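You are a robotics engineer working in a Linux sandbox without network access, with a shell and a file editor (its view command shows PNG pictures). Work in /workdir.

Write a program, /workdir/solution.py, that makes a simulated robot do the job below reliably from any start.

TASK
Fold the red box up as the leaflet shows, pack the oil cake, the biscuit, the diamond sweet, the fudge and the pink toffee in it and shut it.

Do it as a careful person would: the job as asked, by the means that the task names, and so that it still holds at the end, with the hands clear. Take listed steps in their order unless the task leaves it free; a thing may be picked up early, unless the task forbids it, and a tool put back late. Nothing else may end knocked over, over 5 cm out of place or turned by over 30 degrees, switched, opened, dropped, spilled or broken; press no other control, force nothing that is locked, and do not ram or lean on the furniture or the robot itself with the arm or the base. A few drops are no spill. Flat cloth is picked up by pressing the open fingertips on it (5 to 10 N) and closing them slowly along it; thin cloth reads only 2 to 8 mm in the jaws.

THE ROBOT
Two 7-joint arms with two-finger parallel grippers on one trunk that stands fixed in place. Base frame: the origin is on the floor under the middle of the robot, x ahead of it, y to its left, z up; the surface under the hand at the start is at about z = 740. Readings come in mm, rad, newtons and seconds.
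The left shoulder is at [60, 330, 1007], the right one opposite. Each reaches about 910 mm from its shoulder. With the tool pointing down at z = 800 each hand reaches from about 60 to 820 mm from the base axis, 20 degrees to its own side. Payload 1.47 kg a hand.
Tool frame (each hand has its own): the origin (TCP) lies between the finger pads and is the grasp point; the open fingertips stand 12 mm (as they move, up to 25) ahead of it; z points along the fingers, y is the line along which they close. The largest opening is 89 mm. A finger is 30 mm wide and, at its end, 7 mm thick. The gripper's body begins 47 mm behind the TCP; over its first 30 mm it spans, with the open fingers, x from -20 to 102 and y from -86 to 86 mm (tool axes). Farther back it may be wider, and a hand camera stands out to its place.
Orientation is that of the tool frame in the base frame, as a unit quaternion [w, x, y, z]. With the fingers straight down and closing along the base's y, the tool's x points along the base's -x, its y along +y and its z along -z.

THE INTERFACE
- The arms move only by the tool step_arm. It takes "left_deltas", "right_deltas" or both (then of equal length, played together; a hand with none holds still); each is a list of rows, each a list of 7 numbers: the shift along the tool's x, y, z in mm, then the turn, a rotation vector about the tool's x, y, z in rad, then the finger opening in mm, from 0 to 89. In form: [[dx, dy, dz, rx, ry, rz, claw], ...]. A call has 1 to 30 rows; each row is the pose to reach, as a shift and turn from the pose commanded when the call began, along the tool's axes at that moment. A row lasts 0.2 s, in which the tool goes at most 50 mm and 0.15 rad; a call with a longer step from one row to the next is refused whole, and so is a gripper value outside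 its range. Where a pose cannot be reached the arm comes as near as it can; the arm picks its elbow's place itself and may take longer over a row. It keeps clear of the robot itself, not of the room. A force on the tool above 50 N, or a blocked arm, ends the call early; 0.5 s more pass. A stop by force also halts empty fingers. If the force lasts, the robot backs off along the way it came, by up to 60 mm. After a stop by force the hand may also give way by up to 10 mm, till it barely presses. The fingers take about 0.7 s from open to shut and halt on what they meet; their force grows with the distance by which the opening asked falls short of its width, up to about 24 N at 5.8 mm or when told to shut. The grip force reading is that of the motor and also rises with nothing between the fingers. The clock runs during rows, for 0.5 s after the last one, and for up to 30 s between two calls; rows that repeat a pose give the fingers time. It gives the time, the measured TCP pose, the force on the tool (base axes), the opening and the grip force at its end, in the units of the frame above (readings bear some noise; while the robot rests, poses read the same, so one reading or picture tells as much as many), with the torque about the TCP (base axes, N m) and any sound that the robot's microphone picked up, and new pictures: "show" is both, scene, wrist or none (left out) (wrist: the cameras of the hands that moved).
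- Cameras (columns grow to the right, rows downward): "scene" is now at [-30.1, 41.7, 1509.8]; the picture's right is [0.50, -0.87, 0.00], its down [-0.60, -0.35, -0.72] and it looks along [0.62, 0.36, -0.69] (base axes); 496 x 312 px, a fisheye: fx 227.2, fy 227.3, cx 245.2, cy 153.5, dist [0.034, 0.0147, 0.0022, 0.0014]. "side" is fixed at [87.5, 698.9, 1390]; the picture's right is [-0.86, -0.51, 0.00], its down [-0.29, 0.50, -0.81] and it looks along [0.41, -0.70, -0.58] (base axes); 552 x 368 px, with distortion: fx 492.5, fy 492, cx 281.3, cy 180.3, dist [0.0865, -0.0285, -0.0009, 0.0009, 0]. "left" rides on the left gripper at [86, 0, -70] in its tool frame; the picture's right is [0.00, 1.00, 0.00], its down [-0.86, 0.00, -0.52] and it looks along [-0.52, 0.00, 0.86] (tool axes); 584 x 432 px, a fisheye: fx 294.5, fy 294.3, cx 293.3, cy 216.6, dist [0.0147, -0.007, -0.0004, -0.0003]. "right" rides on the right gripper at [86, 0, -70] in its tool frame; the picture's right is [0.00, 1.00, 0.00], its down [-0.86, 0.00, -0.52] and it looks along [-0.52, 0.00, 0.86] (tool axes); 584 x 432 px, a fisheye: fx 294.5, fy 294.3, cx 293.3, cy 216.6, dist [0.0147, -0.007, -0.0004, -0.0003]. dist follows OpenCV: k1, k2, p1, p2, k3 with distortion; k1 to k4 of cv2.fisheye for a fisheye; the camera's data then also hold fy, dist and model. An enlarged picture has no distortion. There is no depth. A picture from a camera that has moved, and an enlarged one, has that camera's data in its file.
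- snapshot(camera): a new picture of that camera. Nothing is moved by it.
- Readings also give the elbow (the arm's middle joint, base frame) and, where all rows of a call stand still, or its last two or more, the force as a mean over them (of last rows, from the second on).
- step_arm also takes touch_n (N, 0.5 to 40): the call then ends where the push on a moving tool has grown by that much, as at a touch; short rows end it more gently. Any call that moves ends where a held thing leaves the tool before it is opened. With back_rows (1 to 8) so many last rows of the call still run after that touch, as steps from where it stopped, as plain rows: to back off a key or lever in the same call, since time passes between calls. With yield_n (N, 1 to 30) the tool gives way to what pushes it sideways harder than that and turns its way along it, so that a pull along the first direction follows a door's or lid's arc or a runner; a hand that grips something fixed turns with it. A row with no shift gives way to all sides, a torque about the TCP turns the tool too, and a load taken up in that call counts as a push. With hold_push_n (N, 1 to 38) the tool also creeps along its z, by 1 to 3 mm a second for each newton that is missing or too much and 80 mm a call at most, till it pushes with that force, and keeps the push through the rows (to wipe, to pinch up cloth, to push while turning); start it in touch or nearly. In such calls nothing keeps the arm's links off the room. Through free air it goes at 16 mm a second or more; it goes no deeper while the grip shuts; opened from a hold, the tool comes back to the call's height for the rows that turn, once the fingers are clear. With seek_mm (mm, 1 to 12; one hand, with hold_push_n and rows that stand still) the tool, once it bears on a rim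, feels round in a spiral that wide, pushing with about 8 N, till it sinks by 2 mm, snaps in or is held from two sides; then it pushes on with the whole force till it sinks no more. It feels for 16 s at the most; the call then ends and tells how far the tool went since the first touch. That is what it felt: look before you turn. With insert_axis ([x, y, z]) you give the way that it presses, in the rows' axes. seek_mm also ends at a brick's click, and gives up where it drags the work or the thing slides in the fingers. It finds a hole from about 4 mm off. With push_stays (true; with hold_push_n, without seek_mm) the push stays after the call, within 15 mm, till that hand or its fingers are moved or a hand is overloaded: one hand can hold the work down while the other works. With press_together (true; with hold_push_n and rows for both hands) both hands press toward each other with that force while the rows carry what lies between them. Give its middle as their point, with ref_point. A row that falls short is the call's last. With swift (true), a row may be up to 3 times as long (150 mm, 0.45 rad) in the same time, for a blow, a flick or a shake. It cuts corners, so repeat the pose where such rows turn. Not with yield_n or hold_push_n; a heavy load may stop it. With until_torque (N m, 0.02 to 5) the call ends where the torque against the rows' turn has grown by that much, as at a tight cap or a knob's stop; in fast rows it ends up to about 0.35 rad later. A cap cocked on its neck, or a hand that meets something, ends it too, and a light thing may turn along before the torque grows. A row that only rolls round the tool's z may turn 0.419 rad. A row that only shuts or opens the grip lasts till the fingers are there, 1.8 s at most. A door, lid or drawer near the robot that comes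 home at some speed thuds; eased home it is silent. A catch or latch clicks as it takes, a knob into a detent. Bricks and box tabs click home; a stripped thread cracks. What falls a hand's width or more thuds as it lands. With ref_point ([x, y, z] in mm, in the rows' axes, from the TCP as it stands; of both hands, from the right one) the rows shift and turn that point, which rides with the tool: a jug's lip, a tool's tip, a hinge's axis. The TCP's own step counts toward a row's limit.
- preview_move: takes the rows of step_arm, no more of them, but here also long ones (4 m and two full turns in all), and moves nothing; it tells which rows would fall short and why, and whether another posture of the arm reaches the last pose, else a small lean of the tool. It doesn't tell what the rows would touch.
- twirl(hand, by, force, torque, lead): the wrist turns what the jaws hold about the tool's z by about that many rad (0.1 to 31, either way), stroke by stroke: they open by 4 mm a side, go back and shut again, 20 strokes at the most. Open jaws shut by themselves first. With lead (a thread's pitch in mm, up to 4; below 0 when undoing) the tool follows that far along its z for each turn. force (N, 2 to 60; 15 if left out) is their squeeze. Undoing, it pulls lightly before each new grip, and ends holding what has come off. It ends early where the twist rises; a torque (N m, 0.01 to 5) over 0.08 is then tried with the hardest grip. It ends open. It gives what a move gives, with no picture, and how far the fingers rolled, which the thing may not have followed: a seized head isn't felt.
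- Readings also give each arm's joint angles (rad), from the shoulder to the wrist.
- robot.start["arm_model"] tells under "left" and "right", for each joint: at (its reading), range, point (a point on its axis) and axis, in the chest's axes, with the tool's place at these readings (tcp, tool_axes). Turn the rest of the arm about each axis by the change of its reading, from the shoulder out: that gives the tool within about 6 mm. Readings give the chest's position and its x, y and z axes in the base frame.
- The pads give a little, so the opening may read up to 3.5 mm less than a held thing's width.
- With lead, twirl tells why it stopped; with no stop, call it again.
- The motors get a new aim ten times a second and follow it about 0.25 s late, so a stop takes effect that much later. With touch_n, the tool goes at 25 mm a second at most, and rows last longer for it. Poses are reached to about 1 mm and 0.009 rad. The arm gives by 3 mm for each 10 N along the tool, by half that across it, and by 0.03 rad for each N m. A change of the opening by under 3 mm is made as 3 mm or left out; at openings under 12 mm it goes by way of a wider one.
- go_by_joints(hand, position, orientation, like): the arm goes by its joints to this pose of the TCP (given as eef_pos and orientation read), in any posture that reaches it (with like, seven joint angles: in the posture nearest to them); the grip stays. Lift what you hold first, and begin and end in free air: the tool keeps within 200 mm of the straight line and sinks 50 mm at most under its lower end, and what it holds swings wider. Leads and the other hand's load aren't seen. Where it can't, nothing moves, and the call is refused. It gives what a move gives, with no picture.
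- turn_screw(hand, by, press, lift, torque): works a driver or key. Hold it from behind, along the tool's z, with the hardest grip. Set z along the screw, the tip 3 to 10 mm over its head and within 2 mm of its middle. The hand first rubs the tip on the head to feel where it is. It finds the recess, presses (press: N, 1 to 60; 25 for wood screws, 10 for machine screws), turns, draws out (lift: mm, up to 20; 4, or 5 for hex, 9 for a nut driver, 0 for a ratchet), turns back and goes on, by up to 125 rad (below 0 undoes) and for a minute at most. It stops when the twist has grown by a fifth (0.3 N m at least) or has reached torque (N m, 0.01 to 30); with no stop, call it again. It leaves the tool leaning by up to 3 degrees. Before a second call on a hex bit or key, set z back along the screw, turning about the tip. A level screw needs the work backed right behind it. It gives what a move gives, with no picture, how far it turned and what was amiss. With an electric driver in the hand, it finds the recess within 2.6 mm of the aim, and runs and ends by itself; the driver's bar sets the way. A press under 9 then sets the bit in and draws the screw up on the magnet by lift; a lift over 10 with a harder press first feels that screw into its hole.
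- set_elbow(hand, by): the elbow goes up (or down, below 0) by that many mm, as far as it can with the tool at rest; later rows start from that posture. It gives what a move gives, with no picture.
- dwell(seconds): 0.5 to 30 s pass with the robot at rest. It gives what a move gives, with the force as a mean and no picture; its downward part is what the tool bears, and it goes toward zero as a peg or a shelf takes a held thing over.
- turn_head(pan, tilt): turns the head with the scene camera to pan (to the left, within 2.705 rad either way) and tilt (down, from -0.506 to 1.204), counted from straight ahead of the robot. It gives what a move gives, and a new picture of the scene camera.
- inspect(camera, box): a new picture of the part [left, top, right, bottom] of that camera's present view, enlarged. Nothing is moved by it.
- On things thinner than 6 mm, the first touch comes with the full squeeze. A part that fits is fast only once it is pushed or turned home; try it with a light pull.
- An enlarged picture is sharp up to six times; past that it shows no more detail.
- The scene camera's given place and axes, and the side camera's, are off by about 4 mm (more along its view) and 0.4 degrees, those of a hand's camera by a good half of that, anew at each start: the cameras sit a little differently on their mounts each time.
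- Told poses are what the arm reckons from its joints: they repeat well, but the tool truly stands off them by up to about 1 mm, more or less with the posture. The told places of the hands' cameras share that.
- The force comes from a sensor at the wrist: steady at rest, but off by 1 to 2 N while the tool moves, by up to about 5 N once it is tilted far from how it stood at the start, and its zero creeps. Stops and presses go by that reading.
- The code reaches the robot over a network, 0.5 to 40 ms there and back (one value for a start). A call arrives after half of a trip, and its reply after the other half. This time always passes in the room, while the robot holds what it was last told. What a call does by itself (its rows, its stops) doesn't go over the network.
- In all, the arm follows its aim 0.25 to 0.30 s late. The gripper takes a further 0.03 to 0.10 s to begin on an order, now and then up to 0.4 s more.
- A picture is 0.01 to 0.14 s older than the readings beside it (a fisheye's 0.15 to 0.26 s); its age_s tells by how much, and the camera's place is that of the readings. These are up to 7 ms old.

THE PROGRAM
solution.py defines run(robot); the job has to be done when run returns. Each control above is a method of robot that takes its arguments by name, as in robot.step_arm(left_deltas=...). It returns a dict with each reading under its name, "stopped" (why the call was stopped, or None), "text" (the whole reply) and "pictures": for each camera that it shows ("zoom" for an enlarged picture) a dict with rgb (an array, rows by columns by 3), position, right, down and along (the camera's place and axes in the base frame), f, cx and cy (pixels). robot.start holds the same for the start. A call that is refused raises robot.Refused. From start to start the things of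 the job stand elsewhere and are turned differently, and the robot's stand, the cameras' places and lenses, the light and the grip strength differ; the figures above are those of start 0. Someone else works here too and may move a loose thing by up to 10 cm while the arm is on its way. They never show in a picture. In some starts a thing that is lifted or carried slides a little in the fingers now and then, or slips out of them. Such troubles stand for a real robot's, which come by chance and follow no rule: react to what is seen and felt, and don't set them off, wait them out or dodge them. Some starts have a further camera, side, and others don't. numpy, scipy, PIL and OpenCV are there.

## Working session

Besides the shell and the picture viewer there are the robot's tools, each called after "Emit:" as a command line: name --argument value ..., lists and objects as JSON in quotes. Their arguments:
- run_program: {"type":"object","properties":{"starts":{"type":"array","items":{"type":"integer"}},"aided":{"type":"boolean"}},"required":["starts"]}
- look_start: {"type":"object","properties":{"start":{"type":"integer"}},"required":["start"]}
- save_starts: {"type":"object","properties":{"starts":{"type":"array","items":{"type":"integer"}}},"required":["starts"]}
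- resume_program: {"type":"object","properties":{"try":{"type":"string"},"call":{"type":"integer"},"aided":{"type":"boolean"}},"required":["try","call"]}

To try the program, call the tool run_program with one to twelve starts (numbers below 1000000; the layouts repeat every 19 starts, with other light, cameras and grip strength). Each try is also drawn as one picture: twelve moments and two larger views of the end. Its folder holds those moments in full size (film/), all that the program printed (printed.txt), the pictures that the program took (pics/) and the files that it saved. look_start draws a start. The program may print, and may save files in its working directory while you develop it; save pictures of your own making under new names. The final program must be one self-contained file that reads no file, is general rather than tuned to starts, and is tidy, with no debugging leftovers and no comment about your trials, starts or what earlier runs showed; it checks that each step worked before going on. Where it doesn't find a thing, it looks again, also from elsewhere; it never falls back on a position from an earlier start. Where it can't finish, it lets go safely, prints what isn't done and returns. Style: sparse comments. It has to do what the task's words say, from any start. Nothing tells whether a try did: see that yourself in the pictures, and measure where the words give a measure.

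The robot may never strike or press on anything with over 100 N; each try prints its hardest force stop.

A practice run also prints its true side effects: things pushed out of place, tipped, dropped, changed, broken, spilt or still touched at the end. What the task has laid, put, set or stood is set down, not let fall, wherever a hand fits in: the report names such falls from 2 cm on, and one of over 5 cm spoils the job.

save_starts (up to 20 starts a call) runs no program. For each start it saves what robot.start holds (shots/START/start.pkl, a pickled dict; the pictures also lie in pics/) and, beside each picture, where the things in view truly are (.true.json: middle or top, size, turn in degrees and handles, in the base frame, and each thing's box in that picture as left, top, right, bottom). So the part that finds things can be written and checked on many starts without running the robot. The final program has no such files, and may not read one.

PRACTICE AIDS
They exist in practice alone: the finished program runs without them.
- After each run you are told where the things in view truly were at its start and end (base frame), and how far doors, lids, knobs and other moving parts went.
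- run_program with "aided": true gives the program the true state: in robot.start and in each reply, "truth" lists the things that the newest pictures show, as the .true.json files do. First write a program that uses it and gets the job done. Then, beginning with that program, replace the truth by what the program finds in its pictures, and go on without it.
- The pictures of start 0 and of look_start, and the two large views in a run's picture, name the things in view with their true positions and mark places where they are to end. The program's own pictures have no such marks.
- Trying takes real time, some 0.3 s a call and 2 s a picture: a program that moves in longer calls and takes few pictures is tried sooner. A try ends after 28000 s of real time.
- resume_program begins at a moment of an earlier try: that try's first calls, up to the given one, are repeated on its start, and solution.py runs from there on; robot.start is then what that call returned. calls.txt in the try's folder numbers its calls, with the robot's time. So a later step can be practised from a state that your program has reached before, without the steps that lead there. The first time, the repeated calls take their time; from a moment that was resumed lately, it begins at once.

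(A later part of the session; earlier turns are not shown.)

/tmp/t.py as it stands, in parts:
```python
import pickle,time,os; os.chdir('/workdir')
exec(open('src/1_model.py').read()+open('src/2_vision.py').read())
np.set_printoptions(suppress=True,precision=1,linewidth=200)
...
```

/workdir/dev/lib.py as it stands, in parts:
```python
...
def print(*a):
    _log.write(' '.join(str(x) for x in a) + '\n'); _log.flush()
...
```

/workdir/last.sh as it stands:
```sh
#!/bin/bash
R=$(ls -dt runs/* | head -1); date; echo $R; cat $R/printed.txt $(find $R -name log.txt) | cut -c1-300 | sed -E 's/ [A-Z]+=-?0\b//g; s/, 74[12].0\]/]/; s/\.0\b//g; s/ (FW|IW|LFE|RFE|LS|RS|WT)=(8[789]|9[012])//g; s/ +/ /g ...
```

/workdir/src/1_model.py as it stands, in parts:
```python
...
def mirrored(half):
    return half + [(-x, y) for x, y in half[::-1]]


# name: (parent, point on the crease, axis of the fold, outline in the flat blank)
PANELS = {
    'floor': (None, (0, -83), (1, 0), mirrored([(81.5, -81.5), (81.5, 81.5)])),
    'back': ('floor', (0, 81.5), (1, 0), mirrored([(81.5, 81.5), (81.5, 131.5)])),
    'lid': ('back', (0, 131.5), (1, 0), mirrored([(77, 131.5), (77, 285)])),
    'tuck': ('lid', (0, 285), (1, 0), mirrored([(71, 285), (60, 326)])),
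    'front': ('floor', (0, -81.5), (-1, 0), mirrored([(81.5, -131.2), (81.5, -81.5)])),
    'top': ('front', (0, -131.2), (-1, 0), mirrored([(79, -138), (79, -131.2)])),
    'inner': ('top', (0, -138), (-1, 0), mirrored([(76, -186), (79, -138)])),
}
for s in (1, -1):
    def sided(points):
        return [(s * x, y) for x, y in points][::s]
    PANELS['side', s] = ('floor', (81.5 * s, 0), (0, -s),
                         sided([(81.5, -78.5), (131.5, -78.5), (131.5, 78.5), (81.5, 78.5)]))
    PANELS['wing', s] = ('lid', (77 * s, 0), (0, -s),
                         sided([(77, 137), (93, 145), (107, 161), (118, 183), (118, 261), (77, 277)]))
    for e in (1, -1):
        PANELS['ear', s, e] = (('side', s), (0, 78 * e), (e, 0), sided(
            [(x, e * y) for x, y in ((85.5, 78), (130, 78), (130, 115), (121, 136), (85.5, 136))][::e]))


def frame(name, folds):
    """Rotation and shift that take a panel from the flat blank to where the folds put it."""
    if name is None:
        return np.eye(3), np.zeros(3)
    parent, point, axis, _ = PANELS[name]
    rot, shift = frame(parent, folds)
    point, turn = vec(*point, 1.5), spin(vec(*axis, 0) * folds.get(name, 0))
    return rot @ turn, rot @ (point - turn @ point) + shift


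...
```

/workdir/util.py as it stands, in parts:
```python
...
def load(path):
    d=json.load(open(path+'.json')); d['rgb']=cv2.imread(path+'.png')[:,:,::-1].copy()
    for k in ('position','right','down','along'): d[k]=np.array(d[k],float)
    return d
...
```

View /workdir/v/a.png

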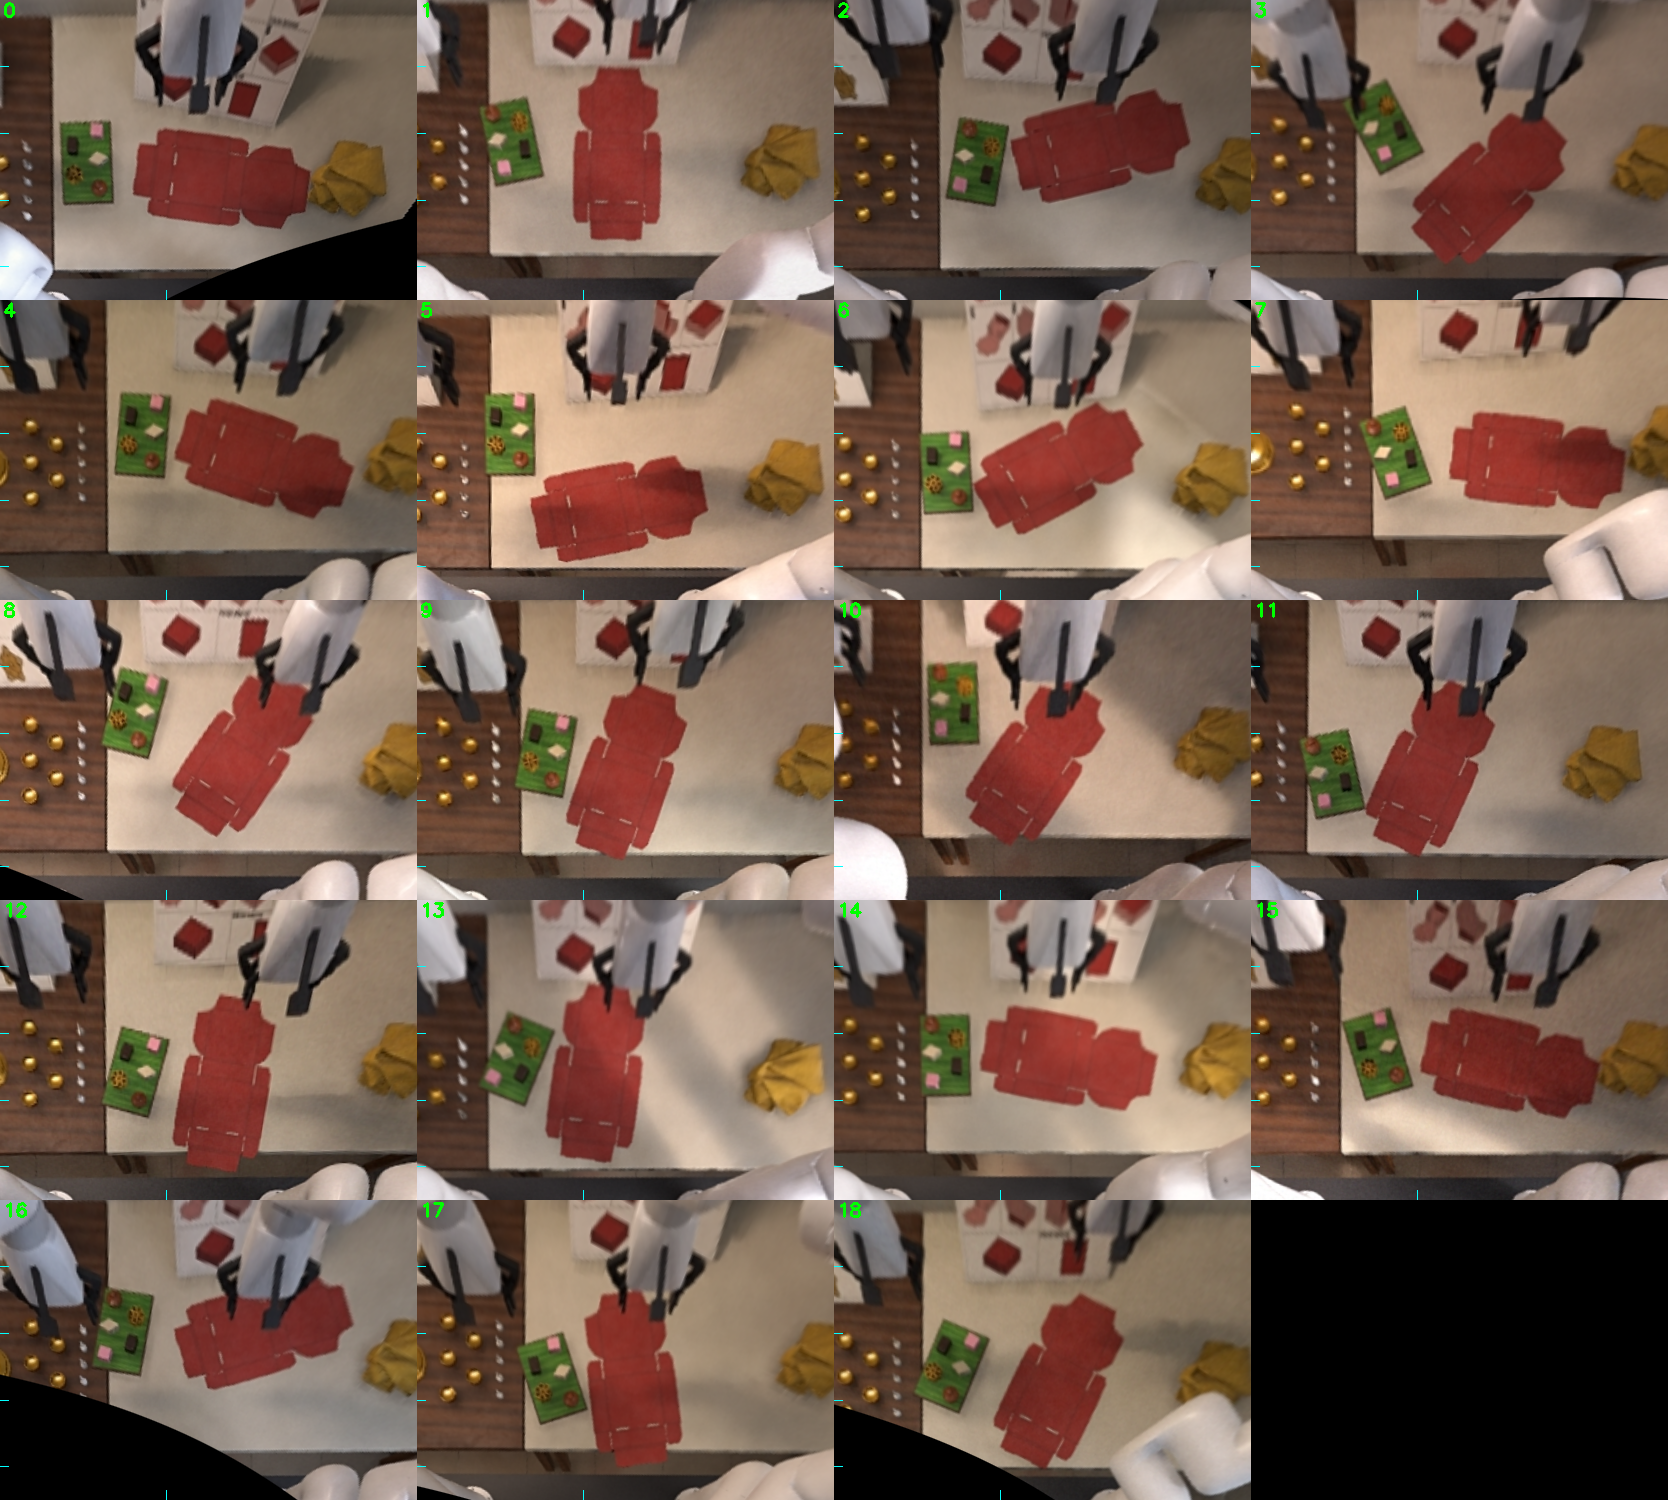

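```bash
cd /workdir; grep -h -i "row\b" runs/0[2-4]*/log.txt runs/0[2-4]*/*/log.txt runs/0[0-1]*/printed.txt 2>/dev/null | sed -E 's/[0-9.]+/N/g' | sort | uniq -c | sort -rn | head -20 | cut -c1-420; ls runs/036_start14; head -5 runs/036_start14/calls.txt; tail -3 runs/036_start14/calls.txt; cat runs/036_start14/log.txt | cut -c1-260 | head -30; ls -d runs/02* runs/03*
```

```text
      7    stopped: stopped in row N (right hand): the force on the tool changed by as much as was asked; the commanded pose now lies on the row's line, as far along as the tool got
      3     stopped in row N (right hand): the force on the tool passed its limit at N N (the readings are from after the stop); the commanded pose is now the measured one
      1 stopped in row N (right hand): the force on the tool changed by as much as was asked; the commanded pose now lies on the row's line, as far along as the tool got
      1 Refused: row N steps farther than a row can; nothing moved
      1    stopped: stopped in row N (left hand): the force on the tool changed by as much as was asked; the commanded pose now lies on the row's line, as far along as the tool got
calls.txt
film
film.png
log.txt
pics
printed.txt
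solution.py
1 0.0 s snapshot
2 5.8 s go_by_joints
3 8.1 s go_by_joints
4 8.1 s snapshot
5 10.5 s step_arm
110 216.6 s step_arm
111 216.7 s snapshot
112 216.7 s snapshot
      box [528.0, -130.0, 741.0] 170.0 0 BW=0 FW=90 IW=104 LBE=82 LFE=90 LS=90 RBE=83 RS=90 WT=75
[  0.2 -77.9  53.7]
[3] t=210.9  | l e=[-0.  -0.1 -0. ] F=[ 0.   0.5 -0.2] w=0.0 | r e=[0. 0. 0.] F=[-2.2 -1.7 28.3] w=53.0
      box [528.0, -130.0, 741.0] 170.0 0 BW=0 FW=90 IW=100 LBE=82 LFE=90 RBE=83 RFE=90 RS=90 WT=79
[4] t=212.1 press 50 (3) | l e=[ 0.4 -0.2  2.9] F=[-1.4  1.9  4.4] w=0.0 | r e=[0. 0. 0.] F=[-1.9 -1.7 28.1] w=53.0 heard: click, click
      box [528.0, -130.0, 741.0] 170.0 0 BW=0 FW=90 IW=98 LBE=82 LFE=90 RBE=83 RFE=90 RS=90 WT=80
[ -0.2 -77.9  52.9]
[5] t=213.3 press 46 (3) | l e=[ 0.2 -1.   6.8] F=[-4.   2.8  9.7] w=0.0 | r e=[ 0.   0.1 -0.1] F=[-2.1 -2.2 29. ] w=53.0
      box [528.0, -130.0, 741.0] 170.0 0 BW=0 FW=90 IW=98 LBE=82 LFE=90 RBE=83 RFE=90 RS=90 WT=81
[ -0.3 -77.   52.8]
[6] t=214.5 press 42 (3) | l e=[ 0.3 -1.1 10.5] F=[-6.9  4.7 15.7] w=0.0 | r e=[ 0.   0.1 -0.1] F=[-2.2 -2.5 29.4] w=53.0
      box [528.0, -130.0, 741.0] 170.0 0 BW=0 FW=90 IW=96 LBE=82 LFE=90 RBE=83 RFE=90 RS=90 WT=83
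[ -0.4 -76.8  52.5]
[7] t=215.7 press 38 (3) | l e=[ 0.5 -1.5 13.9] F=[-9.7  6.6 21.7] w=0.0 | r e=[ 0.   0.1 -0.1] F=[-1.9 -2.5 29.1] w=53.0
      box [528.0, -130.0, 741.0] 170.0 0 BW=0 FW=90 IW=92 LBE=82 LFE=90 RBE=83 RFE=90 RS=90 WT=88
[ -0.7 -76.5  51.9]
time: 215.7
left_eef_pos: [542.0, -54.7, 816.6]
left_orientation: [0.002, 0.996, -0.089, -0.001]
left_force: [-9.8, 6.7, 22.1]
left_mean force: [-9.7, 6.64, 21.73]
left_wrist_torque: [0.07, 0.24, 0.0]
left_gripper_width: 0.0
left_grasp_force: 22.4
left_joint angles: [0.981, 0.702, -0.398, 1.545, 0.316, 0.96, 0.307]
left_elbow: [202.9, 152.9, 1199.9]
right_eef_pos: [520.7, -158.8, 768.5]
right_orientation: [0.174, -0.627, 0.749, 0.13]
right_force: [-1.8, -2.5, 29.0]
right_mean force: [-1.87, -2.5, 29.09]
runs/020_start14
runs/021_start14
runs/022_start14
runs/023_start14
runs/024_start14
runs/025_start14
runs/026_start14
runs/027_start14
runs/028_start14
runs/029_start14
runs/030_start14
runs/031_start14
runs/032_start14
runs/033_start14
runs/034_start14
runs/035_start14
runs/036_start14
runs/037_start14
runs/038_start14
runs/039_start14
```

```bash
cd /workdir; for r in runs/02[1-9]* runs/03[0-5]*; do echo $r $(wc -l < $r/log.txt); done; grep -l "def side" runs/*/*.py 2>/dev/null | head; python3 - <<'E'
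import pickle
st=pickle.load(open('/workdir/shots/14/start.pkl','rb'))
print([k for k in st]); print({k:v for k,v in st['pictures']['right'].items() if k!='rgb'}); print(st['arm_model']['left'])
E
```

```text
runs/021_start14 5
runs/022_start14 4
runs/023_start14 22
runs/024_start14 48
runs/025_start14 58
runs/026_start14 24
runs/027_start14 28
runs/028_start14 31
runs/029_start14 57
runs/030_start14 65
runs/031_start14 101
runs/032_start14 62
runs/033_start14 37
runs/034_start14 110
runs/035_start14 39
runs/016_start0/solution.py
runs/017_start14/solution.py
runs/018_start14/solution.py
runs/019_start14/solution.py
runs/020_start14/solution.py
runs/021_start14/solution.py
runs/022_start14/solution.py
runs/023_start14/solution.py
runs/024_start14/solution.py
runs/025_start14/solution.py
['stopped', 'text', 'time', 'left_eef_pos', 'left_orientation', 'left_force', 'left_wrist_torque', 'left_gripper_width', 'left_grasp_force', 'left_joint angles', 'left_elbow', 'right_eef_pos', 'right_orientation', 'right_force', 'right_wrist_torque', 'right_gripper_width', 'right_grasp_force', 'right_joint angles', 'right_elbow', 'chest position', 'chest axes', 'head pan, tilt', 'pictures', 'arm_model']
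{'position': array([ 405.8,  -98.4, 1063.9]), 'right': array([-0.0013,  1.    , -0.0035]), 'down': array([0.8556, 0.0029, 0.5177]), 'along': array([ 0.5177, -0.0022, -0.8556]), 'f': 294.5, 'cx': 293.3, 'cy': 216.6, 'fy': 294.3, 'dist': array([ 0.0147, -0.007 , -0.0004, -0.0003]), 'model': 'fisheye', 'age_s': 0.213}
{'at': [1.48423, -0.57962, -0.86394, 2.08986, -0.43354, 1.46433, -2.3829], 'range': [[-3.05433, 3.05433], [-2.02458, 2.05949], [-3.05433, 3.05433], [-0.05236, 3.15905], [-3.05433, 3.05433], [-1.65806, 3.10669], [-3.05433, 3.05433]], 'point': [[60.0, 330.0, 0.0], [60.0, 330.0, 0.0], [46.1, 489.9, 245.1], [88.4, 464.9, 263.8], [363.4, 249.2, 297.4], [363.4, 249.2, 297.4], [418.7, 197.0, 200.4]], 'axis': [[0.0, 0.0, -1.0], [0.9963, 0.0864, 0.0], [0.0473, -0.5457, -0.8366], [0.5921, 0.6899, -0.4165], [-0.722, 0.6837, 0.1062], [0.6877, 0.726, 0.0013], [-0.001, -0.0009, 1.0]], 'slides': [False, False, False, False, False, False, False], 'tcp': [418.8, 197.1, 50.6], 'tool_axes': [[-1.0, -0.0004, -0.001], [-0.0004, 1.0, 0.0009], [0.001, 0.0009, -1.0]]}
```

```bash
cd /workdir; cat runs/034_start14/log.txt | cut -c1-200 | sed -E 's/ [A-Z]+=-?0\b//g; s/, 74[12].0\]/]/; s/\.0\b//g; s/ +/ /g; s/e=\[[^]]*\] //g' | head -112; cat dev/e22.py | head -40
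```

```text
 box [522, -128] 170 0
 hold right [ 2.4 1.8 30. ] [ -6.34 1.04 -20.3 ]
 z0 0.6999999999999997
 bite 12.1 [12.7 -1.7 7.5]
 shift -1.8
[13] t=27.1 lift (9) | l F=[-11.4 3.3 0.1] w=42.5 | r F=[ 0.8 -0.3 28.9] w=0
 box [525, -127] 170 0 RS=23
 now 23.548932869777012 47.528571630947134
[14] t=29.1 lift (7) | l F=[-10.4 4.5 8.5] w=42.5 | r F=[-0.6 -2.1 31. ] w=0
 box [526, -127] 170 0 RS=54
 box [526, -127] 170 0 RS=24
[16] t=33.3 crease (12) | l F=[-3. 1.1 -1.9] w=0 | r F=[ 0.4 -0.5 29. ] w=0
 box [526, -127] 170 0 RS=92
[18] t=46.4 crease (60) | l F=[-6.3 4.6 8.8] w=0 | r F=[-0.3 -2.2 31. ] w=0
 box [526, -127] 170 0 RBE=-42 RFE=-42 RS=150
[ 47.2 -13.9 20.8]
[19] t=48.6 off (7) | l F=[ 0.2 0.4 -0.1] w=0 | r F=[-0.6 -2.2 31.3] w=0
 box [526, -127] 170 0 RBE=-20 RFE=-20 RS=89
[20] t=50.2 unhold | r F=[0. 0.1 0. ] w=0
 box [524, -128] 170 0 RBE=-20 RFE=-20
 hold left [ 1.4 -3.1 28.4] [ -6.86 2.67 -20.28]
 z0 1.1
 bite 7.7 [-11.6 -1.6 0. ]
 shift 1.9
[33] t=74 lift (9) | l F=[-2.2 4. 30.5] w=0 | r F=[ 9. -2. 0.7] w=41.5
 box [525, -130] 170 0 LS=32 RBE=-20 RFE=-20 RS=89
 now 33.084964520824975 49.08755015172808
[34] t=76 lift (7) | l F=[-2.1 3.9 30.3] w=0 | r F=[-0.2 -0.1 0. ] w=40.1
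 box [525, -130] 170 0 LS=17 RBE=-20 RFE=-20 RS=89
 box [525, -130] 170 0 LS=17 RBE=-20 RFE=-20 RS=89
[36] t=80.2 crease (12) | l F=[-2.2 4.1 30.8] w=0 | r F=[ 3.4 -1.7 1.1] w=0
 box [525, -130] 170 0 LS=89 RBE=-20 RFE=-20 RS=89
[38] t=93.4 crease (60) | l F=[-1.8 3.7 30. ] w=0 | r F=[ 2.6 -2.5 11.1] w=0
 box [525, -130] 170 0 LBE=-28 LFE=-28 LS=146 RBE=-20 RFE=-20 RS=89
[-50.3 15.4 23. ]
[39] t=96.2 off (7) | l F=[-2.1 3.7 30.4] w=0 | r F=[-0.1 0.1 0.2] w=0
 box [525, -130] 170 0 LBE=-12 LFE=-12 LS=87 RBE=-20 RFE=-20 RS=89
[40] t=97.8 unhold | l F=[ 0.2 0.3 -0.7] w=0
 box [524, -130] 170 0 LBE=-12 LFE=-12 RBE=-20 RFE=-20
calls 42
 hold left [ 1.9 -3.4 9.3] [-0.38 -3.04 -7.25]
[46] t=111.4 ear (25) | l F=[-1.4 3.8 9.1] w=61.2 | r F=[ 1. -1.6 0.2] w=25.8
 box [525, -131] 170 0 LBE=151 LFE=-12 LS=93 RFE=-20 RS=89
[47] t=113.2 off (6) | l F=[-1.2 3.4 8.9] w=61.2 | r F=[0. 0.2 0.1] w=56.1
 box [525, -131] 170 0 LBE=82 LFE=-12 LS=86 RFE=-20 RS=89
 (left the tool)
[49] t=115.3 unhold | l F=[-0.2 0.2 -0.4] w=60.5
 hold left [ 1.8 -2.8 8.8] [-0.47 -3.13 -7.25]
[53] t=125.5 ear (25) | l F=[-1.4 2.6 9.5] w=60.5 | r F=[ 0.4 -0.3 0.4] w=25.8
 box [526, -132] 170 0 LBE=82 LFE=-12 LS=86 RBE=153 RFE=-20 RS=85
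[54] t=127.3 off (6) | l F=[-1.2 2.5 9.3] w=60.5 | r F=[ 0.1 -0.1 0.1] w=56.1
 box [526, -132] 170 0 LBE=82 LFE=-12 LS=86 RBE=83 RFE=-20 RS=85
[55] t=128.9 unhold | l F=[ 0.1 0.1 -0.4] w=59.2
 box [525, -132] 170 0 LBE=82 LFE=-12 RBE=83 RFE=-20
 hold right [1.3 2.9 9.8] [ 0.27 3.16 -7.28]
[61] t=145.9 ear (25) | l F=[-0.1 0.7 -0.7] w=25.8 | r F=[-1.3 -2.4 8.9] w=60.9
 box [526, -131] 170 0 LBE=82 LFE=150 LS=88 RBE=83 RS=85
[62] t=147.7 off (6) | l F=[ 0.2 0.4 -0.7] w=56.1 | r F=[-1.5 -2.4 10.4] w=60.9
 box [526, -131] 170 0 LBE=82 LFE=82 LS=86 RBE=83 RS=85
 (left the tool)
[64] t=149.8 unhold | r F=[0. 0. 0.3] w=59.8
 hold right [1.7 3.1 9.7] [ 0.49 3.13 -7.25]
[68] t=160 ear (25) | l F=[ 0.4 0.7 -0.6] w=26.5 | r F=[-1.8 -2. 9.5] w=60.9
 box [527, -130] 170 0 LBE=82 LFE=82 LS=86 RBE=83 RFE=151 RS=87
[69] t=161.8 off (6) | l F=[ 0. 0.5 -0.5] w=56.4 | r F=[-1.5 -1.9 9.2] w=60.9
 box [527, -130] 170 0 LBE=82 LFE=82 LS=86 RBE=83 RFE=82 RS=86
 (left the tool)
[71] t=163.8 unhold | r F=[ 0.1 -0.2 0.2] w=59.8
 box [526, -130] 170 0 LBE=82 LFE=82 RBE=83 RFE=82
calls 73
 hold right [ 2.4 1.4 29.5] [ -6.1 2.17 -20.33]
 z0 0.5
 bite 8.5 [ 1.5 -9.2 3.4]
[84] t=184.6 up (4) | l F=[1. 8.5 0.6] w=41.5 | r F=[-3.4 -1.4 30.7] w=53
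 box [527, -130] 170 0 FW=6 IW=8 LBE=82 LS=86 RBE=83 RFE=82 RS=86 WT=8
[85] t=186.1 roll (4) | l F=[2.7 8.2 0.4] w=41.5 | r F=[-3.2 -3.2 31. ] w=53.7
 box [528, -131] 170 0 FW=3 IW=7 LBE=82 LS=86 RBE=83 RFE=82 RS=86 WT=7
[86] t=187.4 yaw (4) | l F=[ 2.9 12. 1.4] w=42.5 | r F=[-3.5 -3.6 31.2] w=53.7
 box [528, -131] 170 0 FW=2 IW=7 LBE=82 LS=86 RBE=83 RFE=82 RS=86 WT=8
[87] t=189.2 arc (6) | l F=[0.4 5.3 0.5] w=41.1 | r F=[-2.2 -2.7 28.7] w=53
 box [528, -131] 170 0 FW=17 IW=16 LBE=82 LS=86 RBE=83 RFE=82 RS=86 WT=21
[88] t=191.2 arc (7) | l F=[ 1. 2.9 -0.3] w=40.8 | r F=[-2.2 -2.6 28.8] w=53
 box [528, -131] 170 0 FW=53 IW=9 LBE=82 LS=85 RBE=83 RFE=84 RS=85 WT=15
[89] t=193 off (6) | l F=[ 0. 0.3 -0.2] w=40.5 | r F=[-3. -2.9 29.5] w=53
 box [528, -131] 170 0 IW=4 LBE=82 LFE=82 LS=85 RBE=83 RFE=82 RS=85 WT=7
calls 89
[90] t=195.6 roll 10 (10) | l F=[0. 2.4 0.5] w=0 | r F=[-2. -2.8 28.8] w=53
 box [528, -132] 169 0 FW=91 IW=9 LBE=82 LS=83 RBE=83 RFE=91 RS=84 WT=15
[ 0.6 -68.3 88.6]
[91] t=196.8 roll 13 (3) | l F=[0.5 0.6 3.4] w=61.9 | r F=[-2. -2.8 28.5] w=53
 box [528, -131] 169 0 FW=91 IW=16 LBE=82 LFE=98 RBE=83 RFE=98 RS=84 WT=54
[ -1.2 -71.8 54.9]
[92] t=197.8 roll 15 (2) | l F=[0.8 1.3 4.7] w=50.7 | r F=[-1.9 -2.9 28.5] w=53
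 box [528, -131] 169 0 FW=91 IW=18 LBE=82 LFE=97 RBE=83 RFE=97 RS=87 WT=75
[ -1. -63.3 43.6]
[93] t=198.7 roll 17 (2) | l F=[0.4 0.3 3.1] w=42.2 | r F=[-1.9 -2.8 28.2] w=53
 box [528, -131] 169 0 FW=91 IW=18 LBE=82 LFE=92 RBE=83 RFE=93 RS=90 WT=96
[ -0.3 -61.4 32.1]
 (left the tool)
[95] t=201.1 roll 19 (2) | l F=[ 0.9 -1.3 4.1] w=30.3 | r F=[-2.1 -2.9 28.5] w=53
 box [528, -131] 169 0 FW=90 IW=43 LBE=82 LFE=91 RBE=83 RFE=91 RS=90 WT=98
[ -0.7 -66.8 22.3]
[96] t=202.5 roll 23 (4) | l F=[ 1.8 -5.7 3.6] w=20.4 | r F=[-2. -2.8 28.3] w=53
 box [528, -131] 169 0 FW=89 IW=64 LBE=82 LFE=90 RBE=83 RFE=90 RS=90 WT=96
[ -0.6 -72.4 20.5]
[97] t=204.2 roll 29 (6) | l F=[-7.2 0.8 20.3] w=20.4 | r F=[-2.6 -3.7 29.8] w=53
 box [528, -131] 169 0 FW=89 IW=64 LBE=82 LFE=90 RBE=83 RFE=90 RS=90 WT=96
[ -0.6 -72.6 20.6]
[98] t=205.8 off (4) | l F=[ 0.1 0.5 -0.2] w=40.5 | r F=[-2.1 -2.4 28.9] w=53
 box [528, -131] 169 0 FW=50 IW=33 LBE=82 LS=87 RBE=83 RFE=87 RS=89 WT=55
SW = {'oil cake': (47, 0), 'biscuit': (49, 0), 'diamond sweet': (31.8, 56.8), 'fudge': (30, 90), 'pink toffee': (34, 0)}
def run(robot):
    b = Job(robot); b.call('snapshot', camera='scene')
    for n, (w, a) in SW.items():
        t = b.T[n]; az = (t['yaw'] + a - 90 + 90) % 180 - 90; R = rz(az) @ D
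        p = V(*t['centre'][:2], 750.5 + reach(w)); g = w + 16
        b.go('left', p + V(0, 0, 70), R, g); b.go('left', p, R, g, hold=1)
        b.call('snapshot', camera='left'); print(n, b.T[n]['centre'], b.T[n]['size'], b.F('left'))
        for d in (8, 3, 8, 2, 8, 1, 8, 0, 8, -1, 8, -2, 8):
            b.go('left', g=w + d, hold=2)
            if d != 8 or n == 'oil cake': print('  ', d, round(b.r['left_gripper_width'] - w, 1), b.r['left_grasp_force'], b.F('left').round(1), b.r.get('heard', ''))
        b.go('left', p + V(0, 0, 70), R, g); b.call('snapshot', camera='left'); print(n, b.T[n]['centre'], b.T[n]['size'])
    print(b.r['text']); print(list(b.r))
```

```bash
cd /workdir; python3 - <<'E'
import re
s=open('src/1_model.py').read()
old=s[s.index("PANELS = {"):s.index("def frame(")]
new='''PANELS = {
    'floor': (None, (0, -83), (1, 0), mirrored([(81.5, -81.5), (81.5, 81.5)])),
    'back': ('floor', (0, 81.5), (1, 0), mirrored([(81.5, 81.5), (81.5, 131.5)])),
    'lid': ('back', (0, 131.5), (1, 0), mirrored([(77, 131.5), (77, 285)])),
    'tuck': ('lid', (0, 285), (1, 0), mirrored([(71.5, 285), (60.5, 326.5)])),
    'front': ('floor', (0, -81.5), (-1, 0), mirrored([(81.5, -131.2), (81.5, -81.5)])),
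    'top': ('front', (0, -131.2), (-1, 0), mirrored([(78, -138), (78, -131.2)])),
    'inner': ('top', (0, -138), (-1, 0), mirrored([(29, -185), (31, -187.5), (59, -187.5), (61, -185), (75, -185), (78, -138)])),
}
for s in (1, -1):
    def sided(points):
        return [(s * x, y) for x, y in points][::s]
    PANELS['side', s] = ('floor', (81.5 * s, 0), (0, -s),
                         sided([(81.5, -78.5), (131.1, -78.5), (131.1, 78.5), (81.5, 78.5)]))
    PANELS['wing', s] = ('lid', (77 * s, 0), (0, -s),
                         sided([(77, 137), (93, 145), (107, 161), (118.6, 183), (118.6, 262), (77, 278)]))
    for e in (1, -1):
        PANELS['ear', s, e] = (('side', s), (0, 78 * e), (e, 0), sided(
            [(x, e * y) for x, y in ((85.5, 78), (129.3, 78), (129.3, 115), (120.5, 136.4), (85.5, 136.4))][::e]))


'''
open('src/1_model.py','w').write(s.replace(old,new))
E
python3 /tmp/t.py
```

```text
100 [357.0, -36.0] 191.0 [360. -35. 192.] 0.9 [356.2 -36.7 190.7] [-2.5  1.   0.2] [1.1 0.7 0.9] 1.0 0.3 0.6
     [-0.3 -0.3  0.1] [ 0.7 -1.1 -0.1] [-0.3  1.1 -0. ] [ 0.  -0.3 -0. ] | raw [-0.5  1.3  0.2] [ 2.5 -1.1 -0. ]
101 [463.0, -124.0] 208.0 [ 465. -115.  207.] 0.89 [ 463.9 -124.1  207.7] [-0.7  0.6 -3.6] [ 1.2 -0.3  0.3] 0.99 0.2 0.6
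     [ 0.1 -0.2  0.4] [-0.1 -0.6  0.2] [ 1.   1.  -0.4] [-0.2 -0.1 -0.2] | raw [ 1.9 -0.2  0.5] [0.7 0.2 0.1]
102 [514.0, -292.0] 173.0 [ 520. -295.  174.] 0.88 [ 513.7 -293.3  172.8] [-0.9 -0.3  3. ] [-1.3 -0.   8.4] 1.0 0.2 0.6
     [ 0.1 -0.5  0.1] [-0.2  1.   0.1] [ 0.8 -0.1 -0.3] [-0.3  1.2  0.1] | raw [-2.3 -0.8  0.9] [-1.6  1.2  0.9]
103 [477.0, -192.0] 236.0 [ 485. -200.  237.] 0.87 [ 479.7 -192.7  234.8] [-0.4  1.7 -0.7] [0.9 0.2 6.7] 0.96 0.2 0.6
     [ 1.5 -0.5  0.5] [-0.4  0.5 -0.3] [ 0.1  0.4 -0.2] [-0.7 -0.5  0.3] | raw [ 0.7 -2.1  1.2] [-1.7  1.3  0.3]
104 [417.0, -115.0] 250.0 [ 420. -105.  252.] 0.85 [ 417.  -116.2  249.1] [0.5 0.4 2.8] [-1.5  1.5  0.7] 0.86 0.2 0.6
     [1.5 1.6 0.8] [-0.5 -0.1  0. ] [ 0.5 -0.  -0.1] [ 0.1 -0.1 -0. ] | raw [-0.1  0.1  0.7] [-2.4  2.4  0. ]
105 [451.0, -76.0] 236.0 [455. -75. 237.] 0.85 [450.5 -76.1 235.7] [ 0.9  2.3 -1.4] [-0.8  1.   0.3] 0.92 0.2 0.6
     [ 0.6 -0.1  0. ] [-0.4  0.3 -0.4] [0.1 0.  0.1] [-0.3 -0.3  0.1] | raw [-2.  -1.7  0. ] [-2.2  2.5 -0.4]

 inner: 11,-185:0.1 18,-185:0.1 25,-185:0.3 30,-186:0.8 34,-188:0.4 4,-185:0.0 42,-188:0.3 48,-188:0.3 56,-188:0.3 60,-186:0.7 64,-185:0.2 72,-185:-0.3 75,-182:0.2 76,-162:0.2 76,-168:0.2 76,-175:0.3 77,-148:0.2 77,-155:0.1 78,-141:0.0 
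 lid: 74,285:0.3 77,282:0.2 
 tuck: 0,326:-0.0 14,326:0.2 21,326:0.1 28,326:0.2 36,326:0.2 43,326:0.1 50,326:0.3 57,326:0.1 61,323:-0.5 63,316:-0.2 65,309:-0.1 67,302:0.1 69,295:0.2 7,326:0.3 71,288:0.3 
 ('ear', -1): 103,-136:0.3 110,-136:0.3 117,-136:0.2 122,-133:-0.6 125,-126:-0.1 128,-119:0.3 129,-104:-0.4 129,-111:-0.4 129,-82:-0.3 129,-89:-0.4 129,-96:-0.3 89,-136:0.5 96,-136:0.3 
 ('ear', 1): 103,136:-0.2 110,136:-0.3 117,136:-0.4 122,133:-0.9 125,126:-0.4 128,119:0.1 129,104:-0.1 129,111:-0.2 129,82:-0.1 129,89:-0.3 129,96:-0.1 96,136:-0.4 
 ('side',): 131,-11:-0.1 131,-18:-0.2 131,-25:-0.2 131,-32:-0.1 131,-39:-0.1 131,-4:-0.1 131,-46:-0.3 131,-54:-0.2 131,-61:-0.2 131,-68:-0.3 131,-75:-0.6 131,11:-0.2 131,18:-0.1 131,25:-0.1 131,32:-0.2 131,39:-0.1 131,4:-0.1 131,46:-0.1 131,54:-0.2 131,61:-0.2 131,68:-0.2 131,75:-0.2 
 ('wing',): 100,153:-0.3 101,269:0.3 105,158:-0.7 108,164:-1.1 108,266:0.3 111,169:-0.7 114,175:-0.8 115,263:0.0 117,180:-0.9 119,187:-0.2 119,194:-0.1 119,201:-0.1 119,208:-0.1 119,215:-0.1 119,222:0.0 119,230:-0.1 119,237:-0.1 119,244:-0.1 119,251:-0.1 119,258:-0.0 80,138:-0.8 80,277:0.5 87,274:0.3 94,271:0.3 95,148:-0.5 
```

```bash
cd /workdir; grep -l -- "-75" dev/e*.py; grep -h -B6 -A14 -- "holder(1, 0, -7\|-75" dev/e[5-9]*.py dev/e1[0-7].py | cut -c1-240 | head -70
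```

```text
dev/e12.py
def run(robot):
    b = Job(robot); b.locate(); h = 'right'; g = 64
    for lean, y0, f, dx, dy, ang in ((28, -75, 5, -60, 0, 0), (28, -72, 5, 40, -30, 20), (28, -78, 5, -40, 30, 20), (28, -75, 8, 60, 0, -30), (28, -70, 5, 0, 0, 0), (28, -80, 5, 0, 0, 0)):
        P = holder(1, 0, y0, 0, g, lean)
        b.do(right=[up(P, 12), up(P, 4), up(P, 0)])
        W = b.W([holder(1, 0, y, -4, g, lean) for y in (y0, y0, y0 + 3, y0 + 6, y0 + 3, y0, y0 - 3, y0 - 6, y0 - 3, y0, y0, y0)])
        b.play({h: W}); p, R = b.pose(h); loc = (b.Rb.T @ (p + R @ V(15, 0, reach(g)) - b.c)).round(1); F0 = b.F(h)
        b.call('snapshot', camera='side'); t = b.T['red box']; c1 = V(*t['centre'][:2], 740); print('seat', loc, F0, 'shift', b.Rb.T @ (c1 - b.c)); b.c = c1; yaw = t['yaw']
        if not (dx or dy): b.do(right=[up(P, 12)]); continue
        a = b.cmd[h]; a0 = b.pose(h); Q = rz(ang); n = (a[0] + V(dx, dy, 0), Q @ a[1], g)
        path = b.line(a, n, 10, .06)
        b.play({h: path + [path[-1]] * 2}, **(dict(hold_push_n=f) if f > 5 else {})); p, R = b.pose(h); F = b.F(h)
        Q = R @ a0[1].T; want = p + Q @ (b.c - a0[0]); turn = np.degrees(Ro.from_matrix(Q).as_rotvec()[2])
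        b.go(h, p + V(0, 0, 20))
        b.call('snapshot', camera='side'); t = b.T['red box']; print('   F', F, 'moved', (p - a0[0]).round(), 'miss', (V(*t['centre'][:2], 740) - want).round(), round(turn), round((t['yaw'] - yaw - turn + 180) % 360 - 180))
        b.c = V(*t['centre'][:2], 740); b.Rb = rz(t['yaw'])
```

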